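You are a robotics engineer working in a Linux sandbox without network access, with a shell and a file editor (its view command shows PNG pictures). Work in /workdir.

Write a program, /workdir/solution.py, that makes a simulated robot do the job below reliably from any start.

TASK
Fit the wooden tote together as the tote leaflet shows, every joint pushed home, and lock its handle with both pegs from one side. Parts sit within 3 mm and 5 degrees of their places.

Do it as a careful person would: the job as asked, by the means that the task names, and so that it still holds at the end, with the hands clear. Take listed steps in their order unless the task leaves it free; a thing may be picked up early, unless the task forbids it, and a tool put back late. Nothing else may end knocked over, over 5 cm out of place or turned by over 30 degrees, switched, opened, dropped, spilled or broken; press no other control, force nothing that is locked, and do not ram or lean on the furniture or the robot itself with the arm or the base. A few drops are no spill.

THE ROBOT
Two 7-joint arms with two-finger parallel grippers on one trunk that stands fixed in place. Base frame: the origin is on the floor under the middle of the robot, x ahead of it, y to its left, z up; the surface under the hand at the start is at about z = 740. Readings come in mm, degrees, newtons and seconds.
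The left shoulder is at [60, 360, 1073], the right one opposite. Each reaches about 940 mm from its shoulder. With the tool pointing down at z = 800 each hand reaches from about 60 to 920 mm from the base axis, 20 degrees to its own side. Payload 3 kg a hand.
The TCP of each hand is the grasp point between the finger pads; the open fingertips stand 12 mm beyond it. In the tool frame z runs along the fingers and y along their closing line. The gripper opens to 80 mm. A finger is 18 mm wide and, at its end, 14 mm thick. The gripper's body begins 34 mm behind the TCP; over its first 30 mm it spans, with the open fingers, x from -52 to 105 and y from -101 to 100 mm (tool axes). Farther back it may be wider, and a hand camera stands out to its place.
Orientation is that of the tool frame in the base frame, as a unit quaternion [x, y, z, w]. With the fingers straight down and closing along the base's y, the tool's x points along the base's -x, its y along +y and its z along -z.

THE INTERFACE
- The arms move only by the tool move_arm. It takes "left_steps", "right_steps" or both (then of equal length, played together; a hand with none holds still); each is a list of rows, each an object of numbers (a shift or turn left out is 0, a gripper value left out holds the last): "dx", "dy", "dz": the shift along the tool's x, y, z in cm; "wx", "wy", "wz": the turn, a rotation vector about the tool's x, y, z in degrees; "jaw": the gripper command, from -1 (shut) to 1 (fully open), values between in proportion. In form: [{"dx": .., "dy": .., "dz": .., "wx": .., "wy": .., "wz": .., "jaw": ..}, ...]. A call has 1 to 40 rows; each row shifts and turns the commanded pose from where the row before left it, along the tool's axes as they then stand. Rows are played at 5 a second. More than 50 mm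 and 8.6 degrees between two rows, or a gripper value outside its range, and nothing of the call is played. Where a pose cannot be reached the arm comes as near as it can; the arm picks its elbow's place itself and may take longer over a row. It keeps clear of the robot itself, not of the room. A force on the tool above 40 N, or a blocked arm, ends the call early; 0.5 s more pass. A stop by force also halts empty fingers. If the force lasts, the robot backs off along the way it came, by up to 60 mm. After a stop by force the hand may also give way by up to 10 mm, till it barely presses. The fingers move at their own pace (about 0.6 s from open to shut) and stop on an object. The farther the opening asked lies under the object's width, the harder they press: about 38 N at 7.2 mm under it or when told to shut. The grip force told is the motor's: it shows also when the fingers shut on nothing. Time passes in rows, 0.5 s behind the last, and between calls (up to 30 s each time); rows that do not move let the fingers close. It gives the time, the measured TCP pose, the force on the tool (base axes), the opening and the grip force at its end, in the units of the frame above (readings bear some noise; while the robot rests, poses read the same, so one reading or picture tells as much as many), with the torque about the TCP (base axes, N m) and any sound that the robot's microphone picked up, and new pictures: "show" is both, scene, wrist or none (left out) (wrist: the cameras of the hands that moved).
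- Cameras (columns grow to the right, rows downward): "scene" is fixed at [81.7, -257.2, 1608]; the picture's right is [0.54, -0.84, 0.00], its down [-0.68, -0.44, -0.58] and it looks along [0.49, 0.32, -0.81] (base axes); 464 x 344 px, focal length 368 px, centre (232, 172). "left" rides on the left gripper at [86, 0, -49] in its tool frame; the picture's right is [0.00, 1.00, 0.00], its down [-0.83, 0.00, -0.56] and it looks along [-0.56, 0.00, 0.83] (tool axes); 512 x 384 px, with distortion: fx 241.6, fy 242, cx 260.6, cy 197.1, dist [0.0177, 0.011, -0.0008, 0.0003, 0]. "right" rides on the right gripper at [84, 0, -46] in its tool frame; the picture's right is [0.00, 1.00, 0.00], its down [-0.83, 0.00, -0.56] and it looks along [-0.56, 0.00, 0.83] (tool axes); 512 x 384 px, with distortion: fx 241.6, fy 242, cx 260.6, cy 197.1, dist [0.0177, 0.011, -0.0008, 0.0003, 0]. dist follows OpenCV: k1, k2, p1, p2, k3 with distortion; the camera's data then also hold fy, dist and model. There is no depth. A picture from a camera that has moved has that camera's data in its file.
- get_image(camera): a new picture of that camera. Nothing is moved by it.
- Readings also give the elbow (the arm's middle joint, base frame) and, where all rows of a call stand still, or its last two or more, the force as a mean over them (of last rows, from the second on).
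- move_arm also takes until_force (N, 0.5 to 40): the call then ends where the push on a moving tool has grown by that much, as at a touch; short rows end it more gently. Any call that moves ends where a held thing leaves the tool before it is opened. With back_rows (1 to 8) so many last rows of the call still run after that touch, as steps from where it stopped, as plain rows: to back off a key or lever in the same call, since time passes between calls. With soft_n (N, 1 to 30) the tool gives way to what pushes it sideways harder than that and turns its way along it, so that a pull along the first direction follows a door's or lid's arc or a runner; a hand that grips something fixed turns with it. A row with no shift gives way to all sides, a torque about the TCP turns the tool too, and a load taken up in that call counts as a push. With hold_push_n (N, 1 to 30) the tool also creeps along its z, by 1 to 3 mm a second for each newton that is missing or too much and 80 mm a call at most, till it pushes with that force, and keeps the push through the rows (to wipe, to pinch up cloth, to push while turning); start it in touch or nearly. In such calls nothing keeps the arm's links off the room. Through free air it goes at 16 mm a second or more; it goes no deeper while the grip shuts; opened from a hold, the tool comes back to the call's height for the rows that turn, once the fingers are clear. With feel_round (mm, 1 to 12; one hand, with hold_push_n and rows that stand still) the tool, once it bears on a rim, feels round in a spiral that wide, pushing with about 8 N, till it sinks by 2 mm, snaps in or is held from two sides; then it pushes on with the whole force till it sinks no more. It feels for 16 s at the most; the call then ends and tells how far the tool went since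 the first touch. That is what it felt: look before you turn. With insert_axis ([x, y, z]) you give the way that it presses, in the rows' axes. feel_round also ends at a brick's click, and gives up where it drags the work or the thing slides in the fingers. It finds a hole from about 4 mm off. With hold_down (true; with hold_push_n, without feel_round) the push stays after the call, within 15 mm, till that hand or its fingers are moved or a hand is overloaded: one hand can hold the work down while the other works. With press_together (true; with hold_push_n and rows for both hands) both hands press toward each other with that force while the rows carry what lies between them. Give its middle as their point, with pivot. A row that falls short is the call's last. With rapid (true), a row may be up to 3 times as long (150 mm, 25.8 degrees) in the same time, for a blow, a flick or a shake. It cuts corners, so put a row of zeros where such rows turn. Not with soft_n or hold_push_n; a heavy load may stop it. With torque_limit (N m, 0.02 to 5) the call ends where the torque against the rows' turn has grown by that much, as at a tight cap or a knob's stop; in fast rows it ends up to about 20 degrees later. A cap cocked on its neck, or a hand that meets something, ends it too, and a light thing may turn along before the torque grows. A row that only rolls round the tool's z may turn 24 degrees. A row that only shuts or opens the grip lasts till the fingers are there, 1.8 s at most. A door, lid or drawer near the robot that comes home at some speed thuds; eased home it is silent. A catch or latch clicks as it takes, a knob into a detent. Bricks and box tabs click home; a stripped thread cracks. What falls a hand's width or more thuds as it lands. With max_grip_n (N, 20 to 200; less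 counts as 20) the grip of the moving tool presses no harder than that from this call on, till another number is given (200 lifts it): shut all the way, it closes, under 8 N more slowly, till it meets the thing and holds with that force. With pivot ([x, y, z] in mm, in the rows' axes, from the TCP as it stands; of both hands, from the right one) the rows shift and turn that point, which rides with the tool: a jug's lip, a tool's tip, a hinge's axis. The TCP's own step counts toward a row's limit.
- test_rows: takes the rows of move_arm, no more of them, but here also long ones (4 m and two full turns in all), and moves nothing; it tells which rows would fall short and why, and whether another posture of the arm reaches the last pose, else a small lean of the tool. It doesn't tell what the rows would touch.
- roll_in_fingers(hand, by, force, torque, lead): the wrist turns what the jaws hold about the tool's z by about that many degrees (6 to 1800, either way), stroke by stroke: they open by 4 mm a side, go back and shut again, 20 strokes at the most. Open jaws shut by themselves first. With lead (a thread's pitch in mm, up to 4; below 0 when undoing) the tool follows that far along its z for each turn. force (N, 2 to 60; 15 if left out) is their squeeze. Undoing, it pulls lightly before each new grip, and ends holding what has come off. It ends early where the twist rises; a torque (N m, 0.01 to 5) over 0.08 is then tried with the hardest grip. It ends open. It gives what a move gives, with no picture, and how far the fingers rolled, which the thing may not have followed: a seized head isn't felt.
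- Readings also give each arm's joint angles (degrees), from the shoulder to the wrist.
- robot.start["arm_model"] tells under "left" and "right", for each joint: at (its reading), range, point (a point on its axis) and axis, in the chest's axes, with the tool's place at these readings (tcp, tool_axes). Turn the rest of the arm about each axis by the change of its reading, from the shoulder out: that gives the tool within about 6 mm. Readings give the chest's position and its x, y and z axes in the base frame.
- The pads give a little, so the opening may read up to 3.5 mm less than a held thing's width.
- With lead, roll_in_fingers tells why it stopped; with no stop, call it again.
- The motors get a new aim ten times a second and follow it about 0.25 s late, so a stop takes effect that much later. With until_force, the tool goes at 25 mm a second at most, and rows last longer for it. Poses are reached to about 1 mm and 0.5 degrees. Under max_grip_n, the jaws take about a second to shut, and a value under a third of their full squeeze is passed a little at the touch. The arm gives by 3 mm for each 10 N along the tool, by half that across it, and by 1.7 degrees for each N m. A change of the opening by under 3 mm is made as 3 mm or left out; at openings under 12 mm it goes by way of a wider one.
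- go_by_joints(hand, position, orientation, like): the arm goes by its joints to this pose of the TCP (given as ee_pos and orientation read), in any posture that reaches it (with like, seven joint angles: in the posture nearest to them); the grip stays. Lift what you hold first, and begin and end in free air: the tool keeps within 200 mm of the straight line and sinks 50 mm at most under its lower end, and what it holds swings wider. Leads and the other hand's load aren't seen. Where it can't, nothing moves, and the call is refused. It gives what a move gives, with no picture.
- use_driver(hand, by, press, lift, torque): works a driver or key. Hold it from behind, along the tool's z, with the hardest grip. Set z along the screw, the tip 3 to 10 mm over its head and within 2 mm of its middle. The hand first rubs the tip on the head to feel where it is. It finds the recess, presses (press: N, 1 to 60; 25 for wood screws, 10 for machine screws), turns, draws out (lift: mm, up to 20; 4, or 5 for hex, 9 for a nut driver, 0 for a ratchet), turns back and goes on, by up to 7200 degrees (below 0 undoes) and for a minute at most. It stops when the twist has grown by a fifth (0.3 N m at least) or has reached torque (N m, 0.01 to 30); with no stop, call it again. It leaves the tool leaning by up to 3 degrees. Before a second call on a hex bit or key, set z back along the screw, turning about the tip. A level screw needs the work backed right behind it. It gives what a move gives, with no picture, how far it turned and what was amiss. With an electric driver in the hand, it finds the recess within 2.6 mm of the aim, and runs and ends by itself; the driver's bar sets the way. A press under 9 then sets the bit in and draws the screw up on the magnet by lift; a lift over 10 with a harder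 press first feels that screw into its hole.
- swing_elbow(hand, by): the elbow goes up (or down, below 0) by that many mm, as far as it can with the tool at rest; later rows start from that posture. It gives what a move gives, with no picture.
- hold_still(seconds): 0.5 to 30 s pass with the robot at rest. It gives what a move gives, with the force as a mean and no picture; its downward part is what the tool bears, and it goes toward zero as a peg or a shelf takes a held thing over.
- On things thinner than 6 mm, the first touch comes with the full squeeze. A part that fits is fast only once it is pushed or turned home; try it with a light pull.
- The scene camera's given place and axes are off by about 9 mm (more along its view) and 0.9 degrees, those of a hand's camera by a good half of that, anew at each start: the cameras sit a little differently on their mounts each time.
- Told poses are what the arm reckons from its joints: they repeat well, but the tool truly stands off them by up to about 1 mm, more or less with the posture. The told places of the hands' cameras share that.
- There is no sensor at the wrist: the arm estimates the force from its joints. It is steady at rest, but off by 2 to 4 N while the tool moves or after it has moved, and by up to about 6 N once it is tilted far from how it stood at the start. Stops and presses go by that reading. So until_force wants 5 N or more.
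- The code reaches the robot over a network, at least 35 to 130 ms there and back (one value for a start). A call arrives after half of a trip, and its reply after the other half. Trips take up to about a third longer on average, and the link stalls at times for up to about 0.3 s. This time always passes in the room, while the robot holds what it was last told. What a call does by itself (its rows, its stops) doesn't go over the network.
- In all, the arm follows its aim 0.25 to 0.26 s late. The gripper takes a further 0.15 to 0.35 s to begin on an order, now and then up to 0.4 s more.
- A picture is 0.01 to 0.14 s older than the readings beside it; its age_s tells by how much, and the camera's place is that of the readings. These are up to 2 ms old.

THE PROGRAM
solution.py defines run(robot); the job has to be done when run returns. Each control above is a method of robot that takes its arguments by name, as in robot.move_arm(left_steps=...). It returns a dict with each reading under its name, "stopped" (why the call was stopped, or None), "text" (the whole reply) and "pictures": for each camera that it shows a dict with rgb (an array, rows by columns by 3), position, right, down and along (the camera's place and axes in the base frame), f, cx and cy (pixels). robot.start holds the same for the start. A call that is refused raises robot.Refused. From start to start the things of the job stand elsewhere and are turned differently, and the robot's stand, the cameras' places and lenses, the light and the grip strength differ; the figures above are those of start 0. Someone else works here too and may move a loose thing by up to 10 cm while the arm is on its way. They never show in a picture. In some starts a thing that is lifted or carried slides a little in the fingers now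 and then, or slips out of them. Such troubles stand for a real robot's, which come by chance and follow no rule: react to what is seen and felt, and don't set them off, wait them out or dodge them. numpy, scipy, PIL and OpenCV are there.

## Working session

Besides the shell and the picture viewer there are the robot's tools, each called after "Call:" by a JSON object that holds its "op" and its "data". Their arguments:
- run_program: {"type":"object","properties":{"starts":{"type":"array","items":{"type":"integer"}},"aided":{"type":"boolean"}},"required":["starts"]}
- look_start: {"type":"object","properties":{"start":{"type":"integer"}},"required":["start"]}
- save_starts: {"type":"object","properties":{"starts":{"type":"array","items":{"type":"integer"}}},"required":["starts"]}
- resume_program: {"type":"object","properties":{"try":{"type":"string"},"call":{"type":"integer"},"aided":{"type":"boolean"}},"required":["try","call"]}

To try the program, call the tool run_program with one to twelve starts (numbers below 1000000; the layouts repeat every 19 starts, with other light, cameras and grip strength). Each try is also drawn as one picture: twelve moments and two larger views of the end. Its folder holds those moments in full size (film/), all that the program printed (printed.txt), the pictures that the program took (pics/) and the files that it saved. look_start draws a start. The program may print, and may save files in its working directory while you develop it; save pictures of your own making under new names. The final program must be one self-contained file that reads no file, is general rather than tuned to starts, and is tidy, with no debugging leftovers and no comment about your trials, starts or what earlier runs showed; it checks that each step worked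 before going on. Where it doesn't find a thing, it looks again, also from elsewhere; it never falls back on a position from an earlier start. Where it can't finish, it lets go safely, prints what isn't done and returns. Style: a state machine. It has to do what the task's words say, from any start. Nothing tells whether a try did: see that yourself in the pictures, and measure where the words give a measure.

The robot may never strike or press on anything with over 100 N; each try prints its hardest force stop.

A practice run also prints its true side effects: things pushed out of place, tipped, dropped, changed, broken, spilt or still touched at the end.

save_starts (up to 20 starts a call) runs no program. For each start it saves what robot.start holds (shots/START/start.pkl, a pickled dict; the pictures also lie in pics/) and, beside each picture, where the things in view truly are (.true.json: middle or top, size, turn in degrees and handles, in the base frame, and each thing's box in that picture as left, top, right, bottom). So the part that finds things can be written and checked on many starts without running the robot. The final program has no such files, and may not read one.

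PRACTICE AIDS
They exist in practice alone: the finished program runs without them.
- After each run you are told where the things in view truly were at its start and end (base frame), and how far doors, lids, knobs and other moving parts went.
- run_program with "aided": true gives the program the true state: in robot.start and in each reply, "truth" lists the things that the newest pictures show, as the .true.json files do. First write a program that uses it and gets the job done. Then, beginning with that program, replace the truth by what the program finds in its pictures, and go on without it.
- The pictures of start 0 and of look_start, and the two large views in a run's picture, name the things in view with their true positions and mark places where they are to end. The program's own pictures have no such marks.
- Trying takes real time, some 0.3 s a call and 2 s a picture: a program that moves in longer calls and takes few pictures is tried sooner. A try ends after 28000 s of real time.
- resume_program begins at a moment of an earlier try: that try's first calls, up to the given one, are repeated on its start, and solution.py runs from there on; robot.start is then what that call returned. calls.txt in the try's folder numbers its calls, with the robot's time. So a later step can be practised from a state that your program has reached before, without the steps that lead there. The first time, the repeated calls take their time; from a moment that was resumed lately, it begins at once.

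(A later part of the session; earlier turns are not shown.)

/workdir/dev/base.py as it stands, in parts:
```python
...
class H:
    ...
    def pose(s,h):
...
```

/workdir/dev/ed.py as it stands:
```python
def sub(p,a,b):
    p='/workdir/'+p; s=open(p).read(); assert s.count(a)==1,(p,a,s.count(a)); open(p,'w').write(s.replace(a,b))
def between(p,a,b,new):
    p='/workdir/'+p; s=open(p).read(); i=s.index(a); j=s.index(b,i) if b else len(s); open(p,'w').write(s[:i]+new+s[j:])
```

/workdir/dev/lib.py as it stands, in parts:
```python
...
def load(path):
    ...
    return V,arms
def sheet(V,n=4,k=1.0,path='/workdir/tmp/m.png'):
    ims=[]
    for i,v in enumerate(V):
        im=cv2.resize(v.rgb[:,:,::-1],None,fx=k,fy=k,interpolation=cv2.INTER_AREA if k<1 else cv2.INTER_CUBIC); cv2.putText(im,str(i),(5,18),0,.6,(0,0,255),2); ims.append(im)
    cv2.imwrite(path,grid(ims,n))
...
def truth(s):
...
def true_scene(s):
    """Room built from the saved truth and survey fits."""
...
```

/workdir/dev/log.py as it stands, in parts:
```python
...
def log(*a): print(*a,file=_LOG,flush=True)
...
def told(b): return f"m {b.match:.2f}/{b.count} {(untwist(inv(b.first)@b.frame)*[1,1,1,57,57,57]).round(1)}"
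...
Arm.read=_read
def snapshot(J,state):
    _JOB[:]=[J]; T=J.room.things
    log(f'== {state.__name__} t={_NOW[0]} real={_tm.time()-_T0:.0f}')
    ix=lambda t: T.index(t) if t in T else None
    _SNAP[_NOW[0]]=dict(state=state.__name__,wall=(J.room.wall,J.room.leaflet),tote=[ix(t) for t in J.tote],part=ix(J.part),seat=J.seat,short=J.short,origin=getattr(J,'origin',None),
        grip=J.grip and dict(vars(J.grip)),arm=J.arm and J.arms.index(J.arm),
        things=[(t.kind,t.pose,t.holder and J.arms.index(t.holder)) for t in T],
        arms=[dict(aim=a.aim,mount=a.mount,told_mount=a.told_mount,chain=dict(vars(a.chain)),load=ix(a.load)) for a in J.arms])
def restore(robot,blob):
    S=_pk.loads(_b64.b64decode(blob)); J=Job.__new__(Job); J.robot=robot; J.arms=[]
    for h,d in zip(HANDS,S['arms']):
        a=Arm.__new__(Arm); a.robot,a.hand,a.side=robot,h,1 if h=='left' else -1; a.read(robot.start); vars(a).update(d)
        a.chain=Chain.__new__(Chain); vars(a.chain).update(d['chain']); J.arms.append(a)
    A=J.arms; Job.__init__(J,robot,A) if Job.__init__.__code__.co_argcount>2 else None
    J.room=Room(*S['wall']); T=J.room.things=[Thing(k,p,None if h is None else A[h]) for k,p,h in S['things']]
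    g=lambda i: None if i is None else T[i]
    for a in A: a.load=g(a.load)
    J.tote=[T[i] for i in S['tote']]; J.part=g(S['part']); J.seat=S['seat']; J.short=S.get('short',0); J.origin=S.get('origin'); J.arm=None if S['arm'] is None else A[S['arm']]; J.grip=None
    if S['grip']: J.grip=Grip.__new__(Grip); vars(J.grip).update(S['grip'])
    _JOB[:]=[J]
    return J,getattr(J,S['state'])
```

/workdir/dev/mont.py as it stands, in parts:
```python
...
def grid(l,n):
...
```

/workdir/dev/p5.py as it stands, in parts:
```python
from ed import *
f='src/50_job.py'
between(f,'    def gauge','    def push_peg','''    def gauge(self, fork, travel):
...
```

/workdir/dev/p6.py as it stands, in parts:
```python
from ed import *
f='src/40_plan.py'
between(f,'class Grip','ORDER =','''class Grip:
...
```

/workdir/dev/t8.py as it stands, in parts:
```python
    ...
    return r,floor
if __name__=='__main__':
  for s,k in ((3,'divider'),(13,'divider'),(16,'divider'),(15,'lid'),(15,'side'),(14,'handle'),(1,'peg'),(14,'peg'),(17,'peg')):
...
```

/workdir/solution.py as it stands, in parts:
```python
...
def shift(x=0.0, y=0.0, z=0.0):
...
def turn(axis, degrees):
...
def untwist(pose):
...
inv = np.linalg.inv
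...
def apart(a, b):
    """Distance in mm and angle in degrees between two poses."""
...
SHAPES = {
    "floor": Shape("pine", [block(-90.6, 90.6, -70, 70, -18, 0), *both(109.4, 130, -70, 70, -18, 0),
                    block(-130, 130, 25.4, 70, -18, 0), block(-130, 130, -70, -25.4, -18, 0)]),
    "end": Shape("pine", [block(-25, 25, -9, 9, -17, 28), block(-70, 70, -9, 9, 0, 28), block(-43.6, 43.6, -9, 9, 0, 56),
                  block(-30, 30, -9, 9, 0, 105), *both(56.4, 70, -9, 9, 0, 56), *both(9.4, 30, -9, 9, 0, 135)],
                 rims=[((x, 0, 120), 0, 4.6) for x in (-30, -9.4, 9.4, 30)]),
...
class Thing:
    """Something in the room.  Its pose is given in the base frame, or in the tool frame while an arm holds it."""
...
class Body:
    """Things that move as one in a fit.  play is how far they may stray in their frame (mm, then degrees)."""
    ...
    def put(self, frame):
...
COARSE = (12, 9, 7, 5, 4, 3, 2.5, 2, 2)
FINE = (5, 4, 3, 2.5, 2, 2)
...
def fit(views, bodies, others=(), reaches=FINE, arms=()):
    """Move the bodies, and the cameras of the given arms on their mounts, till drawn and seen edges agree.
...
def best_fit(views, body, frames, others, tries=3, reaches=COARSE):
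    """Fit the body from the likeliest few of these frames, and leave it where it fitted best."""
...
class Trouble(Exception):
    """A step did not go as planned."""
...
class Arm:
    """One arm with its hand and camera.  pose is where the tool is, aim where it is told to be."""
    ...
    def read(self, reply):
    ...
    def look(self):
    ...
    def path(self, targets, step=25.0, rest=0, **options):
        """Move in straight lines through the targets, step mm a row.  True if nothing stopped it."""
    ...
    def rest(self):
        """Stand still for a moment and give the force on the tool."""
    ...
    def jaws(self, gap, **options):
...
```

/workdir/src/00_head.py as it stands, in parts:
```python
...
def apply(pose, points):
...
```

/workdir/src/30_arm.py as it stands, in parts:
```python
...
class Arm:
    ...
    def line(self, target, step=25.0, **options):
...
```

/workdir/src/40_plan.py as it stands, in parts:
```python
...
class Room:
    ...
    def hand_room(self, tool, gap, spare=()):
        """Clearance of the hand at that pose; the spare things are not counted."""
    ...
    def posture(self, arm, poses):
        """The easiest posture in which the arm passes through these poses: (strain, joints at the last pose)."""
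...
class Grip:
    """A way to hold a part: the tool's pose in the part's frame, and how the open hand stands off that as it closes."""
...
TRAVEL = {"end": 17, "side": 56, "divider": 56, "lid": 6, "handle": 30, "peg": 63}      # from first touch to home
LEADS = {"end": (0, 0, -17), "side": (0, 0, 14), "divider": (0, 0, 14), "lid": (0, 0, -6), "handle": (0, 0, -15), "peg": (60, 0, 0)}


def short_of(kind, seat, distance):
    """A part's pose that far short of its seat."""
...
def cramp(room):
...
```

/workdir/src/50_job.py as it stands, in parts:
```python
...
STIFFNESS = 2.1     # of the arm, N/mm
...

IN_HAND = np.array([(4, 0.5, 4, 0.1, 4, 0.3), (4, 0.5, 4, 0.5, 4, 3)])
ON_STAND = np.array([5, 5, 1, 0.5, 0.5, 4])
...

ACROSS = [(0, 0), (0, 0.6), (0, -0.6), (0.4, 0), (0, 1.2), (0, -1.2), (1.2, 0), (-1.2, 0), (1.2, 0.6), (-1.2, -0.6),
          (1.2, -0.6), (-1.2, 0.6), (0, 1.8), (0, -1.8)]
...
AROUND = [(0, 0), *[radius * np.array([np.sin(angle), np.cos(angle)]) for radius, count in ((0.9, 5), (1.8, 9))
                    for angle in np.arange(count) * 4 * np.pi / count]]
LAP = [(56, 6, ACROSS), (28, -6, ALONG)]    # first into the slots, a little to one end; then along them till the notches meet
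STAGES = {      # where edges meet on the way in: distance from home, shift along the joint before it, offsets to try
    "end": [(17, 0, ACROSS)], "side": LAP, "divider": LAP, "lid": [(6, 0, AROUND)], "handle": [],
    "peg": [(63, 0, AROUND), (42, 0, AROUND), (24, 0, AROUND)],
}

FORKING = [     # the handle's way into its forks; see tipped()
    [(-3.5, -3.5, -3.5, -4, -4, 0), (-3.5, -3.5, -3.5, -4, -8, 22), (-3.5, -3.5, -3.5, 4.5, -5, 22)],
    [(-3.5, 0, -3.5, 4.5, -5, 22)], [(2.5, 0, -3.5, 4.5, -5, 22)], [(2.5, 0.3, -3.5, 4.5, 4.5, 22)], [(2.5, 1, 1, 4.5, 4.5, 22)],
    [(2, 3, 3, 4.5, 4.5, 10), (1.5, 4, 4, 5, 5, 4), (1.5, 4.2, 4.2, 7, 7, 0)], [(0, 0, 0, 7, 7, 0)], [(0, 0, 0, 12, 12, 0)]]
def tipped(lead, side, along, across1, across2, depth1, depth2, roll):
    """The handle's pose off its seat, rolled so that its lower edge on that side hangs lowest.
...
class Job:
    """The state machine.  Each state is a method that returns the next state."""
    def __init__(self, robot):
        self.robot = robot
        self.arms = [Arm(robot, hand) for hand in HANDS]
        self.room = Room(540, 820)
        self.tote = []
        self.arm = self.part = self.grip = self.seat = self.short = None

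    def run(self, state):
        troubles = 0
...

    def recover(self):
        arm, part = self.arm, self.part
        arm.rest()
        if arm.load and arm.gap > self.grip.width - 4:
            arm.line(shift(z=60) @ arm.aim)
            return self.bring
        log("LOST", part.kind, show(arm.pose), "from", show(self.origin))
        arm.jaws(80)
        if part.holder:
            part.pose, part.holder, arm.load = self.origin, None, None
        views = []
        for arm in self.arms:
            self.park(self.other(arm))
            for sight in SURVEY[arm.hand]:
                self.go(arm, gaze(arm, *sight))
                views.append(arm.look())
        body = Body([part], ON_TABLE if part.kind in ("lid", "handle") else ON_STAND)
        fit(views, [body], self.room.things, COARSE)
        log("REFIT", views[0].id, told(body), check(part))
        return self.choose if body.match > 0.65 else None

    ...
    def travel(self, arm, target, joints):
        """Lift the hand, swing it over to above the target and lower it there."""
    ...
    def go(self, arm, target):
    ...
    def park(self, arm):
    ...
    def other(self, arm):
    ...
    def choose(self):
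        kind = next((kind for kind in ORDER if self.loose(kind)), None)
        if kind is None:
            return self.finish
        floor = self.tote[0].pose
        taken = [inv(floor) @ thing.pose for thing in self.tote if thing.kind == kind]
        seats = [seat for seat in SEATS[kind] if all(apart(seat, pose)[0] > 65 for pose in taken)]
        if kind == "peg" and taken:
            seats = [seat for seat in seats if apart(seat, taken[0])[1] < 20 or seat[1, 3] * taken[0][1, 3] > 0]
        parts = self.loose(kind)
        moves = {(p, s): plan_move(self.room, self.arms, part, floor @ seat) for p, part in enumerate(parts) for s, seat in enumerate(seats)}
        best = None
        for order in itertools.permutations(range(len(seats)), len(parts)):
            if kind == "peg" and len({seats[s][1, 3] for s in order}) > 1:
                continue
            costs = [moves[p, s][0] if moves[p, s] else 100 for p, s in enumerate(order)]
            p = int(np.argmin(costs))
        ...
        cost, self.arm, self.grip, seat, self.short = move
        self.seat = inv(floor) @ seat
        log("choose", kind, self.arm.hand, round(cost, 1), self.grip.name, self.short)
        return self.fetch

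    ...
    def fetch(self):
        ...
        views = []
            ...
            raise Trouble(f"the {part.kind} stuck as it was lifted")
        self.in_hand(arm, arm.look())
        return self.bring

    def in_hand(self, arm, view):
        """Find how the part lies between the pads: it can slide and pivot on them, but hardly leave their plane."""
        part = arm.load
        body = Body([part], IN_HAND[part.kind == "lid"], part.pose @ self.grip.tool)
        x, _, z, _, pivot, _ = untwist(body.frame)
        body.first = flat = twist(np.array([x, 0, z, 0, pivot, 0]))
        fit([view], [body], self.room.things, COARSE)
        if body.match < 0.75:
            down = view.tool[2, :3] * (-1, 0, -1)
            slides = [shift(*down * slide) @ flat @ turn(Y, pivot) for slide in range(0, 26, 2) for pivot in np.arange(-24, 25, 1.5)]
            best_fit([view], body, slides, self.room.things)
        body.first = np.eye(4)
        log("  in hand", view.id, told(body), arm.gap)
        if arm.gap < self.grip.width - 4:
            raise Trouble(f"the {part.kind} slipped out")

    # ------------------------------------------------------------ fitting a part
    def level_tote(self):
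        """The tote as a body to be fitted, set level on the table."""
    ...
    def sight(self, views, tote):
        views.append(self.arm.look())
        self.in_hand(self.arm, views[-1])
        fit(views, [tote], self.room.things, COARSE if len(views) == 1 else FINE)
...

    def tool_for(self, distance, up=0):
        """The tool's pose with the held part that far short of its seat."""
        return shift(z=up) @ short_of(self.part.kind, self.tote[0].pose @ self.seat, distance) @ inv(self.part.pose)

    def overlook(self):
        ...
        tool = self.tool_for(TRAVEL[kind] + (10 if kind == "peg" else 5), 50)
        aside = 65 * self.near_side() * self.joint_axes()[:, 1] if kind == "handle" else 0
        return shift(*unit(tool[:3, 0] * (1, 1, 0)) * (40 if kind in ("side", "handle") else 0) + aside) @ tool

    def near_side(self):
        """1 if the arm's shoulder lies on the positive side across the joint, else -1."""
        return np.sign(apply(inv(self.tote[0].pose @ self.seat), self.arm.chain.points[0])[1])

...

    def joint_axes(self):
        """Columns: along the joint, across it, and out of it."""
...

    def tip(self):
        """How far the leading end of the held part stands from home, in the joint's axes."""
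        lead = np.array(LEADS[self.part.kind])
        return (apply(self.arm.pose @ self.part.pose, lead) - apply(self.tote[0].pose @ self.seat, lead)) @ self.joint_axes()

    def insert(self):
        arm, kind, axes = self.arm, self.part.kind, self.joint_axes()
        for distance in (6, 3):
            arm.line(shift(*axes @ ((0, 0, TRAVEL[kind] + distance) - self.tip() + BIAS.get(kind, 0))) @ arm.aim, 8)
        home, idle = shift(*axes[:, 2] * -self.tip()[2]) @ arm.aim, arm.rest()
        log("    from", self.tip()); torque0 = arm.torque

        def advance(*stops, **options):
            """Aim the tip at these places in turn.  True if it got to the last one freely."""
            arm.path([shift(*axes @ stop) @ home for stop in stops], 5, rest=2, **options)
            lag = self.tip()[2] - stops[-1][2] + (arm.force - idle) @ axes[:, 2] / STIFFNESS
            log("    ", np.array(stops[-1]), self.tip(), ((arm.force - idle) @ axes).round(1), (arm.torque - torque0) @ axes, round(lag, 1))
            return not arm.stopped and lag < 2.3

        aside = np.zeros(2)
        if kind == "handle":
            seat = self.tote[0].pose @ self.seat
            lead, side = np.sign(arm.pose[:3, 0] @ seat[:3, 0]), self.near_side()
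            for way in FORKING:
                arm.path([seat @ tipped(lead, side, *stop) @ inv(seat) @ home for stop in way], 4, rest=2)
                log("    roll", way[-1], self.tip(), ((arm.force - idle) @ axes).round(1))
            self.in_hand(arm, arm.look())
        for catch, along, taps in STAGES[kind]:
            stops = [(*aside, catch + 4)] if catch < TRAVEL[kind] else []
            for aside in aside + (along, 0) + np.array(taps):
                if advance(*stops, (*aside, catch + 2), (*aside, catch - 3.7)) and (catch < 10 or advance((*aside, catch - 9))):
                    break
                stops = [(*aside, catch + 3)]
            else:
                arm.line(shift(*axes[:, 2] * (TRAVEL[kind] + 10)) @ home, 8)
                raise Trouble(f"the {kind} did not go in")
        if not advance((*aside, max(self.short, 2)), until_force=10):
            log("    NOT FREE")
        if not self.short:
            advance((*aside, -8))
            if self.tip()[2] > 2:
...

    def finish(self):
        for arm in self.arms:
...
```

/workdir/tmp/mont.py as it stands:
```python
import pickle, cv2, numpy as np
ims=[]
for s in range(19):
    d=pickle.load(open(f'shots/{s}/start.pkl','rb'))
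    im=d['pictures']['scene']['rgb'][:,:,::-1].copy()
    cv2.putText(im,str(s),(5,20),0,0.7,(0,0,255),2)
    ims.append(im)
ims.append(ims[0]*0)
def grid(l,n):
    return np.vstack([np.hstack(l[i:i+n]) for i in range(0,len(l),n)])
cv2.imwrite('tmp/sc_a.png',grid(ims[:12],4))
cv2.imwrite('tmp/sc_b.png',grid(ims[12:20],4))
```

```bash
cd /workdir; for s in 28 26; do awk '/^choose end/{n++} n==2' runs/034_start$s/log.txt | grep -vE "^     \[|==|Trouble" | cut -c1-120 | head -$((s==28?28:12)); done;  awk '/^choose end/{n++} n==2' runs/034_start28/log.txt | grep -E "^     \[" | cut -c5-100 | sed -n '1,3p;29,31p'
```

```text
choose end left 0.2 ((0, 0, 113), -90, -15, 0, 0) 0
  see end 15 m 0.84/317 [ 0.3 -1.7  0.1  0.1  0.2 -0. ] true-est [-0.1  0.3  0.4]
  see end 16 m 0.82/631 [ 0.   0.1  0.3 -0.   0.1 -0. ] true-est [-0.2  0.1  0.1]
  gap 60.0 [0.5 2.1 0.8]
  in hand 17 m 0.82/308 [ 0.5  0.9 -0.5 -0.1 -0.1 -0.1] 60.0
  in hand 18 m 0.89/312 [ 0.4 -0.1 -0.3 -0.1 -0.3  0. ] 60.0
  tote m 0.91/105 [-0.3  1.   0.1  0.   0.   0.1] true-est [ 0.4 -0.9 -0.1]
  in hand 19 m 0.87/311 [-0.   0.   0.  -0.   0.1  0. ] 60.0
  tote m 0.93/153 [-0.2  0.8  0.1 -0.   0.   0. ] true-est [ 0.3 -0.7 -0.1]
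  askew [ 0.17  0.03  0.83  0.26 -0.28 -0.26]
  in hand 20 m 0.86/311 [ 0.1 -0.  -0.   0.  -0.  -0. ] 60.0
  tote m 0.94/204 [-0.1  0.7  0.1 -0.1  0.  -0. ] true-est [ 0.2 -0.6 -0.1]
  askew [-0.05 -0.34 -0.33 -0.22  0.45  0.08]
    from [ 0.05 -0.09 20.08]
  in hand 21 m 0.87/310 [-0.1  0.  -0.8  0.3 -5.4  0. ] 60.0
  tote m 0.95/140 [-0.1  0.1  0.2 -0.   0.  -0. ] true-est [ 0.3  0.3 -0.2]
  in hand 22 m 0.87/311 [ 0.  -0.   0.  -0.   0.1 -0. ] 60.0
  tote m 0.96/196 [-0.1  0.2  0.1 -0.   0.1 -0. ] true-est [ 0.3  0.2 -0.1]
  askew [ 1.02 -0.85 -0.59  0.02  0.29 -0.36]
  in hand 23 m 0.88/311 [ 0. -0. -0. -0. -0. -0.] 60.0
  tote m 0.96/251 [-0.   0.   0.  -0.   0.1 -0.1] true-est [ 0.3  0.4 -0. ]
  askew [ 0.4   0.13  0.24 -0.15  0.06  0.15]
    from [-0.25 -0.02 20.4 ]
  in hand 24 m 0.87/308 [-0.1  0.1 -0.2  0.1 -1.6  0. ] 60.0
  tote m 0.91/115 [ 0.2 -0.   0.2  0.  -0.   0.1] true-est [ 0.1  0.4 -0.2]
  in hand 25 m 0.90/308 [ 0.  -0.   0.  -0.   0.  -0.1] 60.0
  tote m 0.95/171 [ 0.1 -0.   0.2  0.   0.   0.1] true-est [ 0.1  0.4 -0.2]
  askew [-0.51  0.16  0.54 -0.1   0.08 -0.16]
choose end left 0.3 ((0, 0, 113), 90, -15, 0, 0) 0
  see end 15 m 0.88/327 [ 0.6  0.3 -0.3 -0.  -0.1  0. ] true-est [ 0.2 -0.2  0.6]
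  see end 16 m 0.87/653 [-0.1 -0.   0.1 -0.   0.  -0. ] true-est [ 0.3 -0.2  0.6]
  gap 60.1 [-0.2 -1.5  0.2]
  in hand 17 m 0.88/286 [-0.2 -0.2 -0.  -0.1 -0.1 -0. ] 60.1
  in hand 18 m 0.86/286 [ 0.3  0.  -0.1  0.  -0.2  0. ] 60.1
  tote m 0.95/123 [ 0.4 -0.3 -0.5  0.  -0.1 -0. ] true-est [ 0.  -0.   0.5]
  in hand 19 m 0.89/286 [-0.   0.  -0.   0.   0.1  0. ] 60.1
  tote m 0.97/177 [ 0.4 -0.3 -0.4  0.  -0.1 -0. ] true-est [0.  0.  0.4]
  askew [-0.01 -0.76  0.13  0.17 -0.02 -0.27]
  in hand 20 m 0.88/286 [-0. -0. -0.  0.  0. -0.] 60.1
  tote m 0.97/231 [ 0.4 -0.3 -0.4  0.  -0.1 -0. ] true-est [-0.  -0.1  0.4]
 [ 0.   0.  13.3] [ 0.26  0.84 16.98] [-1.5 -1.7  9.1] [-0.18  0.01  0.13] 8.0
 [ 0.   0.6 13.3] [ 0.41  1.64 16.98] [-0.9 -1.8 10.9] [-0.14  0.03  0.  ] 8.9
 [ 0.  -0.6 13.3] [ 0.48  0.66 16.98] [-1.8 -0.9 10.2] [-0.17  0.1  -0.06] 8.5
 [ 0.   0.  13.3] [ 0.56 -0.63 16.87] [-1.3 -0.7  8.4] [ 0.   -0.14 -0.  ] 7.6
 [ 0.   0.6 13.3] [ 0.15  0.44 13.67] [-0.9  0.2 -1.3] [ 0.05 -0.14 -0.1 ] -0.2
 [0.  0.6 8. ] [0.34 0.56 8.37] [-0.4  1.1 -0.7] [-0.07 -0.15  0.02] 0.0
```

```bash
cd /workdir/dev; cat > top.py <<'EOF'
from lib import *
COL={'pine':(120,190,230),'red':(40,40,190),'brown':(30,60,110),'orange':(40,130,230),'blue':(190,120,60),None:(0,0,0)}
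def top(r,k=0.42,extra=(),label=''):
    W,H=int(1150*k),int(680*k); im=np.full((H,W,3),(170,190,160),np.uint8)
    px=lambda P:np.int32(np.c_[(800-P[:,1])*k,(980-P[:,0])*k])
    items=[(t.shape,t.pose if t.holder is None else t.holder.pose@t.pose) for t in r.things]
    boxes=[(apply(T,np.array(list(itertools.product(*b.T)))),s.paint) for s,T in items for b in s.hull]
    for P,paint in sorted(boxes,key=lambda b:b[0][:,2].max()): cv2.fillConvexPoly(im,cv2.convexHull(px(P)),COL[paint])
    for s,T in extra:
        for b in s.hull: cv2.polylines(im,[cv2.convexHull(px(apply(T,np.array(list(itertools.product(*b.T))))))],True,(0,0,0),1)
    cv2.line(im,*map(tuple,px(np.array([[r.leaflet,800],[r.leaflet,-350]])).tolist()),(255,255,255),2); cv2.line(im,*map(tuple,px(np.array([[300,r.wall],[980,r.wall]])).tolist()),(0,0,0),2)
    for y in (360,-360):
        for R in (650,800): cv2.circle(im,tuple(px(np.array([[60,y]]))[0].tolist()),int(R*k),(128,128,128),1)
    cv2.putText(im,label,(5,18),0,.6,(0,0,255),2); return im
if __name__=='__main__':
    cv2.imwrite('/workdir/tmp/m.png',grid([top(true_scene(int(s)),label=s) for s in sys.argv[1:]],3))
EOF
python top.py 1 14 15 17 16 18
```

```text
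(no output)
```

View /workdir/tmp/m.png

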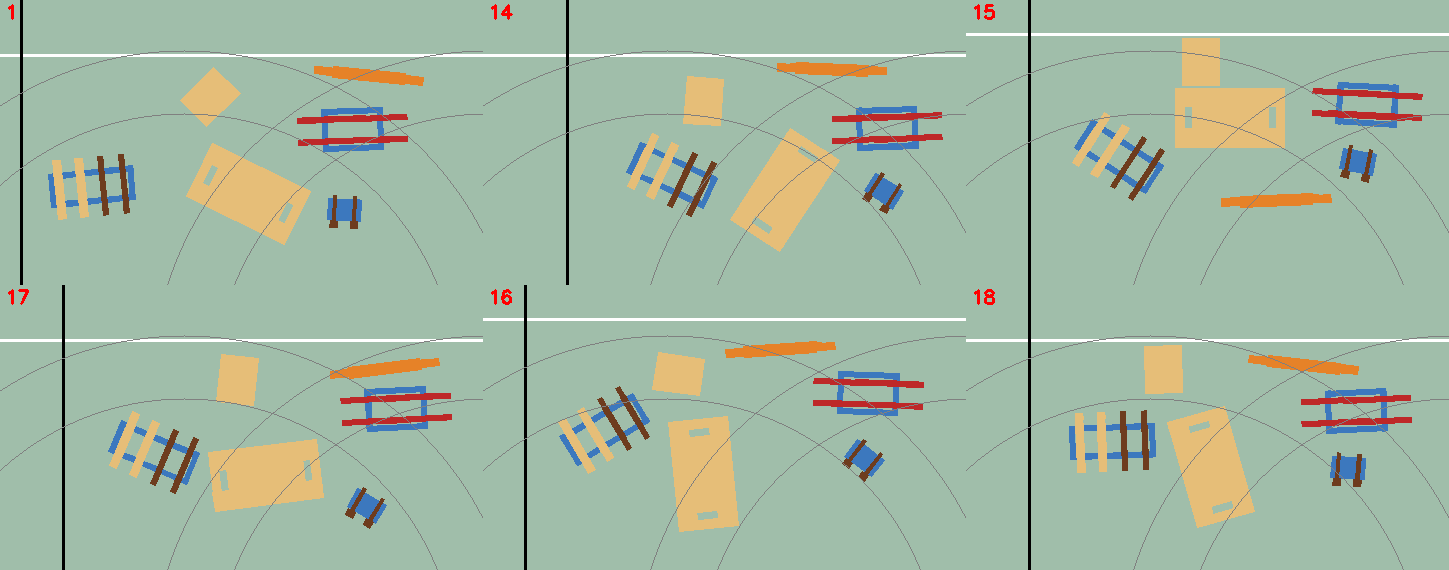

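```bash
cd /workdir/dev; python - <<'EOF'
from lib import *
for s in (0,14,15):
    T=truth(s); print(s,[(t['name'],t['centre'],t['size'],t['yaw'],t.get('tilt'),t.get('foot_top_z')) for t in T if 'leaflet' in t['name'] or (s==14 and 'handle' in t['name'])], true_scene(s).leaflet)
V,A=load('/workdir/runs/034_start27'); sheet([V[i] for i in (2,3,5,6)],4,0.7)
EOF
grep -h wall ../runs/034_start{19,27}/log.txt
```

```text
0 [] 847.0
14 [('tote handle', [815.0, -31.0, 755.0], [260.0, 26.0, 30.0], -92.0, 0, [740.0, 770.0])] 847.0
15 [] 897.0
wall 652.0 848.0
wall 600.0 896.0
```

View /workdir/tmp/m.png

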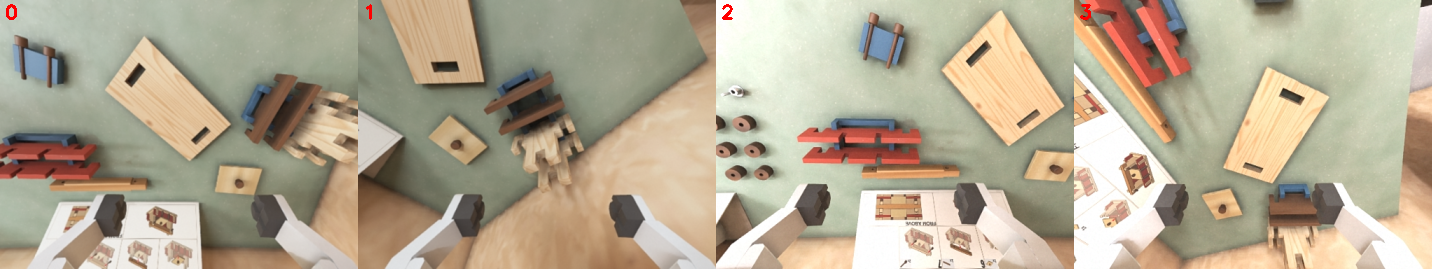

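```bash
cd /workdir/dev; python - <<'EOF'
from lib import *
V,A=load('/workdir/runs/034_start27'); S={}
for v in V:
    for t in v.d['truth']:
        if not re.match('tote (fl|end|side|div|lid|hand)|lock',t['name']) if (re:=__import__('re')) else 0: S[t['name'],tuple(np.round(np.array(t['centre'])/10))]=t
for t in S.values():
    if 'spacer' not in t['name'] and 'nut' not in t['name']: print(t)
st=pickle.load(open('/workdir/shots/14/start.pkl','rb')); print(st.keys())
EOF
python - <<'EOF'
import cv2
im=cv2.imread('/workdir/shots/14/pics/000_scene.png'); cv2.imwrite('/workdir/tmp/m.png',cv2.resize(im,None,fx=2,fy=2,interpolation=cv2.INTER_CUBIC))
EOF
```

```text
{'name': 'short board stand', 'centre': [722.0, -153.0, 758.0], 'size': [100.0, 144.0, 36.0], 'yaw': -1.0, 'tilt': 0, 'foot_top_z': [740.0, 776.0]}
{'name': 'long board stand', 'centre': [620.0, 441.0, 758.0], 'size': [202.0, 80.0, 36.0], 'yaw': -109.0, 'tilt': 0, 'foot_top_z': [740.0, 776.0]}
{'name': 'peg rest', 'centre': [514.0, -106.0, 750.0], 'size': [80.0, 50.0, 21.0], 'yaw': -108.0, 'tilt': 0, 'foot_top_z': [740.0, 761.0]}
{'name': 'tote leaflet', 'centre': [989.0, 31.0, 873.0], 'size': [420.0, 193.0, 265.0], 'yaw': -90.0, 'tilt': 0, 'foot_top_z': [740.0, 1005.0]}
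{'name': 'peg rest', 'centre': [515.0, -106.0, 750.0], 'size': [80.0, 50.0, 21.0], 'yaw': -109.0, 'tilt': 0, 'foot_top_z': [740.0, 761.0]}
dict_keys(['stopped', 'text', 'time_s', 'left_ee_pos', 'left_orientation', 'left_force', 'left_ft_torque', 'left_finger_gap', 'left_gripper_force', 'left_joint angles', 'left_elbow', 'right_ee_pos', 'right_orientation', 'right_force', 'right_ft_torque', 'right_finger_gap', 'right_gripper_force', 'right_joint angles', 'right_elbow', 'chest position', 'chest axes', 'pictures', 'arm_model'])
```

View /workdir/tmp/m.png

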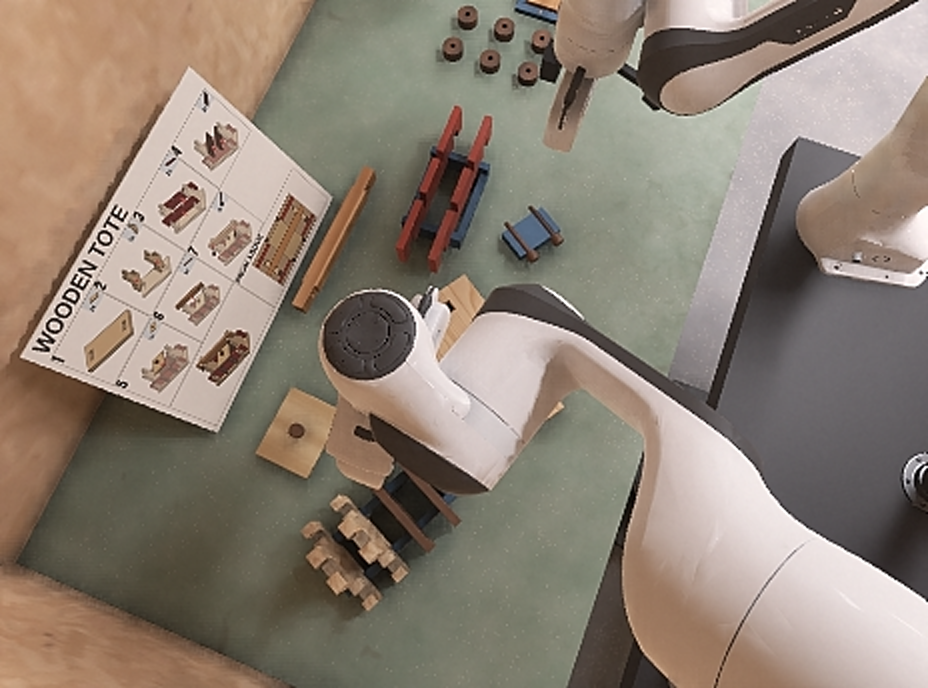

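```bash
cd /workdir; cat > /tmp/e.py <<'EOF'
import sys; sys.path.insert(0,'/workdir/dev')
from ed import *
J='src/50_job.py'
between(J,'''IN_HAND = ''','''ACROSS = ''','''IN_HAND = np.array([4, 0.5, 4, 0.1, 4, 0.3])
LID_IN_HAND = np.array([4, 0.5, 4, 0.5, 4, 3])
ON_STAND = np.array([5, 5, 1, 0.5, 0.5, 4])
NUDGED = np.array([5, 5, 1, 0.3, 0.3, 3])
IN_JOINT = np.array([2, 2, 5, 1, 2, 1])
IN_HOLE = np.array([5, 0.7, 0.7, 0, 1, 1])

''')
sub(J,'''IN_HAND[part.kind == "lid"]''','''LID_IN_HAND if part.kind == "lid" else IN_HAND''')
sub(J,'''    "end": [(17, 0, ACROSS)], "side": LAP, "divider": LAP, "lid": [(6, 0, AROUND)], "handle": [],
    "peg": [(63, 0, AROUND), (42, 0, AROUND), (24, 0, AROUND)],
''','''    "end": [(17, 0, ACROSS)], "side": LAP, "divider": LAP, "lid": [(6, 0, AROUND)], "handle": [],
''')
between(J,'''    def joint_axes(self):''','''    def finish(self):''','''    def tip(self):
        """How far the leading edge of the held part stands from home, in the seat's axes."""
        lead = LEADS[self.part.kind] * Z
        return apply(inv(self.home()) @ self.arm.pose @ self.part.pose, lead) - lead

    def insert(self):
        """Lower the part into its joint.  Where it lands on an edge, lift it a little and try beside that."""
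        arm, part, kind, axes = self.arm, self.part, self.part.kind, self.home()[:3, :3]
        for distance in (6, 3):
            arm.line(shift(*axes @ ((0, 0, TRAVEL[kind] + distance) - self.tip())) @ arm.aim, 8)
        goal, idle = shift(*axes[:, 2] * -self.tip()[2]) @ arm.aim @ part.pose, arm.rest()
        log("    from", self.tip()); torque0 = arm.torque

        def advance(*stops, **options):
            """Aim the leading edge at these places in turn.  True if it got to the last one freely."""
            arm.path([shift(*axes @ stop) @ goal @ inv(part.pose) for stop in stops], 5, rest=2, **options)
            lag = self.tip()[2] - stops[-1][2] + (arm.force - idle) @ axes[:, 2] / STIFFNESS
            log("    ", np.array(stops[-1]), self.tip(), ((arm.force - idle) @ axes).round(1), (arm.torque - torque0) @ axes, round(lag, 1))
            self.check_grip()
            return not arm.stopped and lag < 2.3

        def shifted():
            """Look whether the part has moved in the fingers; if so, it is aimed anew."""
            held = part.pose
            self.in_hand(arm.look())
            moved = np.abs(apply(inv(held) @ part.pose, part.shape.bounds) - part.shape.bounds).max()
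            if moved < 0.7:
                part.pose = held
            return moved

        aside = np.zeros(2)
        if kind == "handle":
            seat = self.home()
            lead, side = np.sign(arm.pose[:3, 0] @ seat[:3, 0]), self.near_side()
            for way in FORKING:
                arm.path([seat @ tipped(lead, side, *stop) @ inv(seat) @ goal @ inv(part.pose) for stop in way], 4, rest=2)
                log("    roll", way[-1], self.tip(), ((arm.force - idle) @ axes).round(1))
            if shifted() > 3.5:
                raise Trouble("the handle caught on a fork")
        for catch, along, taps in STAGES[kind]:
            stops = [(*aside, catch + 4)] if catch < TRAVEL[kind] else []
            for aside in aside + (along, 0) + np.array(taps):
                if advance(*stops, (*aside, catch + 2), (*aside, catch - 3.7)) and (catch < 10 or advance((*aside, catch - 9))):
                    break
                stops = [(*aside, catch + 3)]
                arm.line(shift(*axes @ stops[0]) @ goal @ inv(part.pose), 8)
                shifted()
            else:
                raise Trouble(f"the {kind} did not go in")
        if not advance((*aside, max(self.short, 2)), until_force=10) and self.tip()[2] > self.short + 6:
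            raise Trouble(f"the {kind} stuck in its joint")
        if not self.short:
            advance((*aside, -8))
            advance((*aside, 0))
        return self.release

    def gauge(self, fork, travel):
        """Look at the fork, which may have given way or sprung back by up to travel mm, and find where it stands."""
        view, body = self.arm.look(), Body([fork], np.array([1, 1, 1, 0.3, 1, 2]))
        frames = [fork.pose @ shift(x, y, z) for x in np.arange(min(travel, 0) - 1.6, max(travel, 0) + 1.7, 0.4)
                  for y in np.arange(-2, 2.1, 0.4) for z in (-1.6, -0.8, 0, 0.8)]
        best_fit([view], body, frames, [self.part, *[thing for thing in self.tote if thing.kind in ("side", "handle")]], 4, FINE)
        self.told = f"{view.id} {body.match:.2f} {untwist(inv(self.home()) @ fork.pose)[:3].round(1)}"
        return view

    def start_peg(self):
        """Start the peg in its hole.  The tote slides before a caught peg is felt, so each step is watched."""
        arm, peg, seat = self.arm, self.part, self.home()
        fork, start = Thing("fork", seat), arm.aim
        aim, mouth, depth = apply(inv(seat) @ arm.pose @ peg.pose, PEG_TIP) * X, 0, -2

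        def advance(*stops):
            """Move the tip to these depths behind the mouth of the hole; gives where it then stands from the mouth."""
            nonlocal mouth, depth
            arm.path([shift(*seat[:3, :3] @ ((mouth + stop) * X - aim)) @ start for stop in stops], 4)
            self.check_grip()
            view = self.gauge(fork, stops[-1] - depth if stops[-1] > 0 else -5)
            if stops[-1] < 0:
                self.in_hand(view, [fork])
            tip = apply(inv(fork.pose) @ arm.pose @ peg.pose, PEG_TIP)
            mouth, depth = apply(inv(seat), fork.pose[:3, 3])[0], tip[0]
            log("    tip", round(stops[-1], 1), self.told, tip.round(1), (arm.force @ seat[:3, :3]).round(1))
            return tip

        for rise in (0, -1.3, 1.3, -2.6):
            for _ in range(4):
                miss = (advance(-12, -2) - (0, 0, rise)) * (0, 1, 1)
                if np.linalg.norm(miss) < 0.5:
                    break
                aim = aim + 0.8 * miss
            if all(advance(stop)[0] > least for stop, least in ((4, 0.8), (9, 4.5), (17, 12), (26, 22.5), (32, 27))):
                self.follow(fork.pose @ inv(self.seat))
                return self.release
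            if mouth > 6:
                break
        self.follow(fork.pose @ inv(self.seat))
        raise Trouble("the peg did not go in")

    def follow(self, floor):
        """Shift the tote as a push on the peg does: it turns about a point beyond its middle."""
        slid = apply(inv(self.home()), (floor @ self.seat)[:3, 3])[0]
        Body(self.tote, NUDGED).put(self.pushed(slid))

    def pushed(self, distance, arm=200):
        """The floor's pose if a push on the peg moves the fork that far, turning the tote about a point arm mm from it."""
        pivot = shift(self.seat[0, 3] - np.sign(self.seat[0, 3]) * arm)
        degrees = np.degrees(distance / arm) * self.seat[1, 0] * np.sign(self.seat[0, 3])
        return self.tote[0].pose @ pivot @ turn(Z, degrees) @ inv(pivot)

    def release(self):
        arm, part = self.arm, self.part
        arm.jaws(self.grip.width + 8)
        part.pose, part.holder, arm.load = arm.pose @ part.pose, None, None
        arm.line(shift(z=70) @ arm.aim, 15)
        return self.check

    def shortfall(self, part, seat):
        """How far the ends of a part stand from home along its way in."""
        ends = part.shape.bounds * X
        away = apply(inv(seat) @ part.pose, ends) - ends
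        return -away[:, 0].mean() if part.kind == "peg" else away[:, 2].max()

    def check(self):
        """Look whether the part is home."""
        part, kind, view = self.part, self.part.kind, self.arm.look()
        tote = self.level_tote()
        best_fit([view], tote, [self.pushed(slid, arm) for slid in range(-4, 21, 2) for arm in (120, 200, 400)]
                 if kind == "peg" else [tote.frame], self.room.things, 2)
        part.pose = self.home()
        body = Body([part], IN_HOLE if kind == "peg" else IN_JOINT)
        fit([view], [body], self.room.things, COARSE)
        if body.match < 0.75 or kind == "peg":
            best_fit([view], body, [body.frame] + [short_of(kind, self.home(), distance) @ turn(Y, pivot) for distance in range(TRAVEL[kind] + 2)
                                                   for pivot in ((0, -2) if kind == "peg" else range(-12, 13, 2))], self.room.things, 4)
        short = self.shortfall(part, self.home())
        log("  seated", view.id, told(body), told(tote), check(part), "short", round(short, 1))
        if min(body.match, tote.match) < 0.5:
            raise Trouble(f"the {kind} is not seen in its joint")
        if short < (1.5 if kind == "peg" else 2.5) + 0.4 * self.presses:
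            part.pose = self.home()
            self.tote.append(part)
            return self.choose
        if self.presses == 5:
            raise Trouble(f"the {kind} does not go home")
        return self.press

    def press(self):
        """Push the part on with the shut fingers: a board right home, a peg in short stages."""
        part, kind, seat = self.part, self.part.kind, self.home()
        self.presses += 1
        self.arm, tool, joints = plan_press(self.room, self.arms, part, seat)
        arm, short = self.arm, self.shortfall(part, seat)
        log("  press", arm.hand, round(short, 1))
        self.park(self.other(arm))
        arm.jaws(0)
        start = short_of(kind, seat, short + 7) @ tool
        self.travel(arm, shift(z=70) @ start, joints)
        if not (arm.line(shift(z=25) @ start) and arm.line(start, 8, until_force=10)):
            raise Trouble(f"the fingers met something at the {kind}")
        if kind == "peg":
            stop = short - 18 if short > 21 else -3.5
            arm.line(shift(z=2) @ short_of(kind, seat, stop) @ tool, 4, rest=2, until_force=12)
            part.pose = short_of(kind, seat, max(stop, 0))
        else:
            arm.line(short_of(kind, seat, -10) @ tool, 4, until_force=18)
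        log("    pressed", apply(inv(seat) @ arm.pose @ inv(tool), np.zeros(3)), arm.force)
        arm.path([short_of(kind, arm.aim @ inv(tool), 8) @ tool, shift(z=70) @ short_of(kind, seat, 10) @ tool], 15)
        return self.check

''')
sub(J,'''    def near_side(self):''','''    def home(self):
        """Where the part is to go."""
        return self.tote[0].pose @ self.seat

    def near_side(self):''')
sub(J,"self.joint_axes()[:, 1]","self.home()[:3, 1]")
sub(J,"short_of(self.part.kind, self.tote[0].pose @ self.seat, distance)","short_of(self.part.kind, self.home(), distance)")
sub(J,"apply(inv(self.tote[0].pose @ self.seat), self.arm.chain","apply(inv(self.home()), self.arm.chain")
sub(J,'''    def in_hand(self, arm, view):
        """Find how the part lies between the pads: it can slide and pivot on them, but hardly leave their plane."""
        part = arm.load
''','''    def check_grip(self):
        if self.arm.gap < self.grip.width - 4:
            raise Trouble(f"the {self.part.kind} slipped out of the fingers")

    def in_hand(self, view, others=None):
        """Find how the part lies between the pads: it can slide and pivot on them, but hardly leave their plane."""
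        self.check_grip()
        part, others = self.part, others or self.room.things
''')
sub(J,'''        fit([view], [body], self.room.things, COARSE)
        if body.match < 0.75:
            down''','''        fit([view], [body], others, COARSE)
        if body.match < 0.75:
            down''')
sub(J,"best_fit([view], body, slides, self.room.things)","best_fit([view], body, slides, others)")
sub(J,'''told(body), arm.gap)
        if arm.gap < self.grip.width - 4:
            raise Trouble(f"the {part.kind} slipped out")
''','''told(body), self.arm.gap)
''')
sub(J,"self.in_hand(arm, arm.look())","self.in_hand(arm.look())")
sub(J,"self.in_hand(self.arm, views[-1])","self.in_hand(views[-1])")
sub(J,"        self.seat = inv(floor) @ seat\n","        self.seat, self.presses = inv(floor) @ seat, 0\n")
sub(J,"self.seat = self.short = None\n","self.seat = self.short = None\n        self.presses = 0\n")
sub(J,'''            arm.line(shift(z=60) @ arm.aim)
            return self.bring''','''            self.withdraw()
            return self.bring''')
sub(J,'''    def recover(self):''','''    def withdraw(self):
        """Draw the held part straight out of its joint, if it is in it."""
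        arm, kind = self.arm, self.part.kind
        held = arm.pose @ self.part.pose
        inside = TRAVEL[kind] + 12 - self.shortfall(Thing(kind, held), self.home())
        if inside > 0 and apart(held, self.home())[0] < TRAVEL[kind] + 25:
            way = short_of(kind, self.home(), inside + 8)[:3, 3] - self.home()[:3, 3]
            arm.line(shift(*way) @ arm.aim, 6)

    def recover(self):''')
P='src/40_plan.py'
sub(P,'''LEADS = {"end": (0, 0, -17), "side": (0, 0, 14), "divider": (0, 0, 14), "lid": (0, 0, -6), "handle": (0, 0, -15), "peg": (60, 0, 0)}
''','''LEADS = {"end": -17, "side": 14, "divider": 14, "lid": -6, "handle": -15}      # height of the edge that has to find its way
PEG_TIP = 63 * X
PRESS_POINTS = {"end": (0, 0, 135), "side": (0, 0, 56), "divider": (0, 0, 56), "lid": (0, 0, 27), "handle": (0, 0, 15), "peg": (-16, 0, -5)}
''')
open('/workdir/'+P,'a').write('''def plan_press(room, arms, part, seat):
    """The easiest way to press a part home with shut fingers: the arm, the tool's pose in the part's frame and the joints."""
    kind, best = part.kind, (np.inf,)
    for tilt, yaw in itertools.product((0, 15, -15, 30), {"peg": (180,), "end": (90, 270)}.get(kind, (0, 90, 180, 270))):
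        edge = 9 if kind == "peg" else -9 * np.sign(tilt)
        tool = Grip(PRESS_POINTS[kind], yaw, tilt, 0, 0).tool @ shift(-edge, 0, -12)
        cost = (tilt / 20) ** 2 + cramp(room.hand_room(seat @ tool, 0, [part]) + 3)
        for arm in arms if cost < best[0] else ():
            strain, joints = room.posture(arm, [seat @ tool, shift(z=70) @ part.pose @ tool])
            best = min(best, (cost + strain, arm, tool, joints), key=lambda press: press[0])
    if len(best) == 1:
        raise Trouble(f"there is no way to press the {kind} home")
    return best[1:]


''')
s=open('/workdir/dev/log.py').read()
i=s.index('def snapshot'); j=s.index('def restore')
old=s[j:].replace('def restore(robot,blob):\n    S=_pk.loads(_b64.b64decode(blob)); J=Job.__new__(Job); J.robot=robot; J.arms=[]','def restore_old(robot,S):\n    J=_blank(robot); J.arms=[]')
new='''def _enc(x,memo):
    if isinstance(x,(list,tuple,set)): return type(x)(_enc(y,memo) for y in x) if type(x) in (list,tuple) else [_enc(y,memo) for y in x]
    if isinstance(x,dict): return {k:_enc(v,memo) for k,v in x.items()}
    if isinstance(x,View): return None
    if type(x).__name__ in globals() and hasattr(x,'__dict__') and type(x).__module__==Job.__module__:
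        if id(x) not in memo:
            memo[id(x)]=None; memo[id(x)]=(type(x).__name__,{k:_enc(v,memo) for k,v in vars(x).items() if k not in ('robot','shape')})
        return f'@{id(x)}'
    return x
def snapshot(J,state):
    _JOB[:]=[J]
    log(f'== {state.__name__} t={_NOW[0]} real={_tm.time()-_T0:.0f}')
    memo={}; root=_enc(J,memo); _SNAP[_NOW[0]]=dict(state=state.__name__,memo=_pk.dumps(memo),root=root)
def _blank(robot):
    keep=Arm.__init__; Arm.__init__=lambda *a:None; J=Job(robot); Arm.__init__=keep; return J
def restore(robot,blob):
    S=_pk.loads(_b64.b64decode(blob))
    if 'memo' not in S: return restore_old(robot,S)
    memo=_pk.loads(S['memo']); O={f'@{i}':_blank(robot) if c=='Job' else object.__new__(globals()[c]) for i,(c,_) in memo.items()}
    def dec(x):
        if isinstance(x,str): return O.get(x,x)
        if type(x) in (list,tuple): return type(x)(dec(y) for y in x)
        return {k:dec(v) for k,v in x.items()} if isinstance(x,dict) else x
    for i,(c,d) in memo.items():
        o=O[f'@{i}']; vars(o).update(dec(d))
        if c=='Thing': o.shape=SHAPES[o.kind]
        if c=='Arm': o.robot=robot; aim=o.aim; o.read(robot.start); o.aim=aim
    J=O[S['root']]; _JOB[:]=[J]
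    return J,getattr(J,S['state'])
'''
open('/workdir/dev/log.py','w').write(s[:i]+new+old)
EOF
python /tmp/e.py; python dev/build.py 034_start25:443.9 034_start27:492.8 034_start22:476.6; python -m pyflakes solution.py 2>/dev/null | head
```

```text
034_start25 start_peg 443.9 call 318
034_start27 start_peg 492.8 call 334
034_start22 start_peg 476.6 call 323
```

Call:
{"op": "resume_program", "data": {"try": "runs/034_start25", "call": 318, "aided": true}}

```text
start 25: the program ran to its end; ended at 733 s after 214 calls; force stops 0; side effects: none; picture: runs/038_start25/film.png
truly, at the start (base frame, mm): tote floor middle [584.0, 42.0, 749.0], turned 123.0 degrees; tote end middle [582.0, 455.0, 819.0], turned 0.0 degrees; tote side middle [668.0, -197.0, 788.0], turned -86.0 degrees; tote divider middle [582.0, 351.0, 788.0], turned 0.0 degrees; locking peg middle [498.0, -183.0, 760.0], turned 103.0 degrees; tote end middle [582.0, 403.0, 819.0], turned 0.0 degrees; tote side middle [720.0, -194.0, 788.0], turned -86.0 degrees; tote divider middle [583.0, 301.0, 788.0], turned 0.0 degrees; locking peg middle [510.0, -231.0, 760.0], turned 103.0 degrees; tote lid middle [779.0, 177.0, 756.0], turned 2.0 degrees; tote handle middle [790.0, -91.0, 755.0], turned -91.0 degrees; long board stand middle [582.0, 378.0, 758.0], turned -90.0 degrees; peg rest middle [507.0, -207.0, 750.0], turned -77.0 degrees; wing nut middle [559.0, -430.0, 752.0], turned 110.0 degrees; round spacer middle [632.0, -435.0, 750.0], turned 90.0 degrees; tote leaflet middle [941.0, 110.0, 873.0], turned -90.0 degrees
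truly, at the end (base frame, mm): tote floor middle [573.0, 38.0, 749.0], turned 128.0 degrees; tote end middle [634.0, -41.0, 817.0], turned -142.0 degrees; tote side middle [533.0, 6.0, 786.0], turned -52.0 degrees; tote divider middle [549.0, 68.0, 786.0], turned 38.0 degrees; locking peg middle [639.0, -37.0, 877.0], turned -52.0 degrees; tote end middle [510.0, 116.0, 817.0], turned -142.0 degrees; tote side middle [612.0, 68.0, 786.0], turned -52.0 degrees; tote divider middle [596.0, 8.0, 786.0], turned 38.0 degrees; locking peg middle [515.0, 120.0, 877.0], turned -52.0 degrees; tote lid middle [572.0, 38.0, 824.0], turned -52.0 degrees; tote handle middle [572.0, 38.0, 878.0], turned 128.0 degrees; wing nut middle [559.0, -430.0, 752.0], turned 110.0 degrees
```

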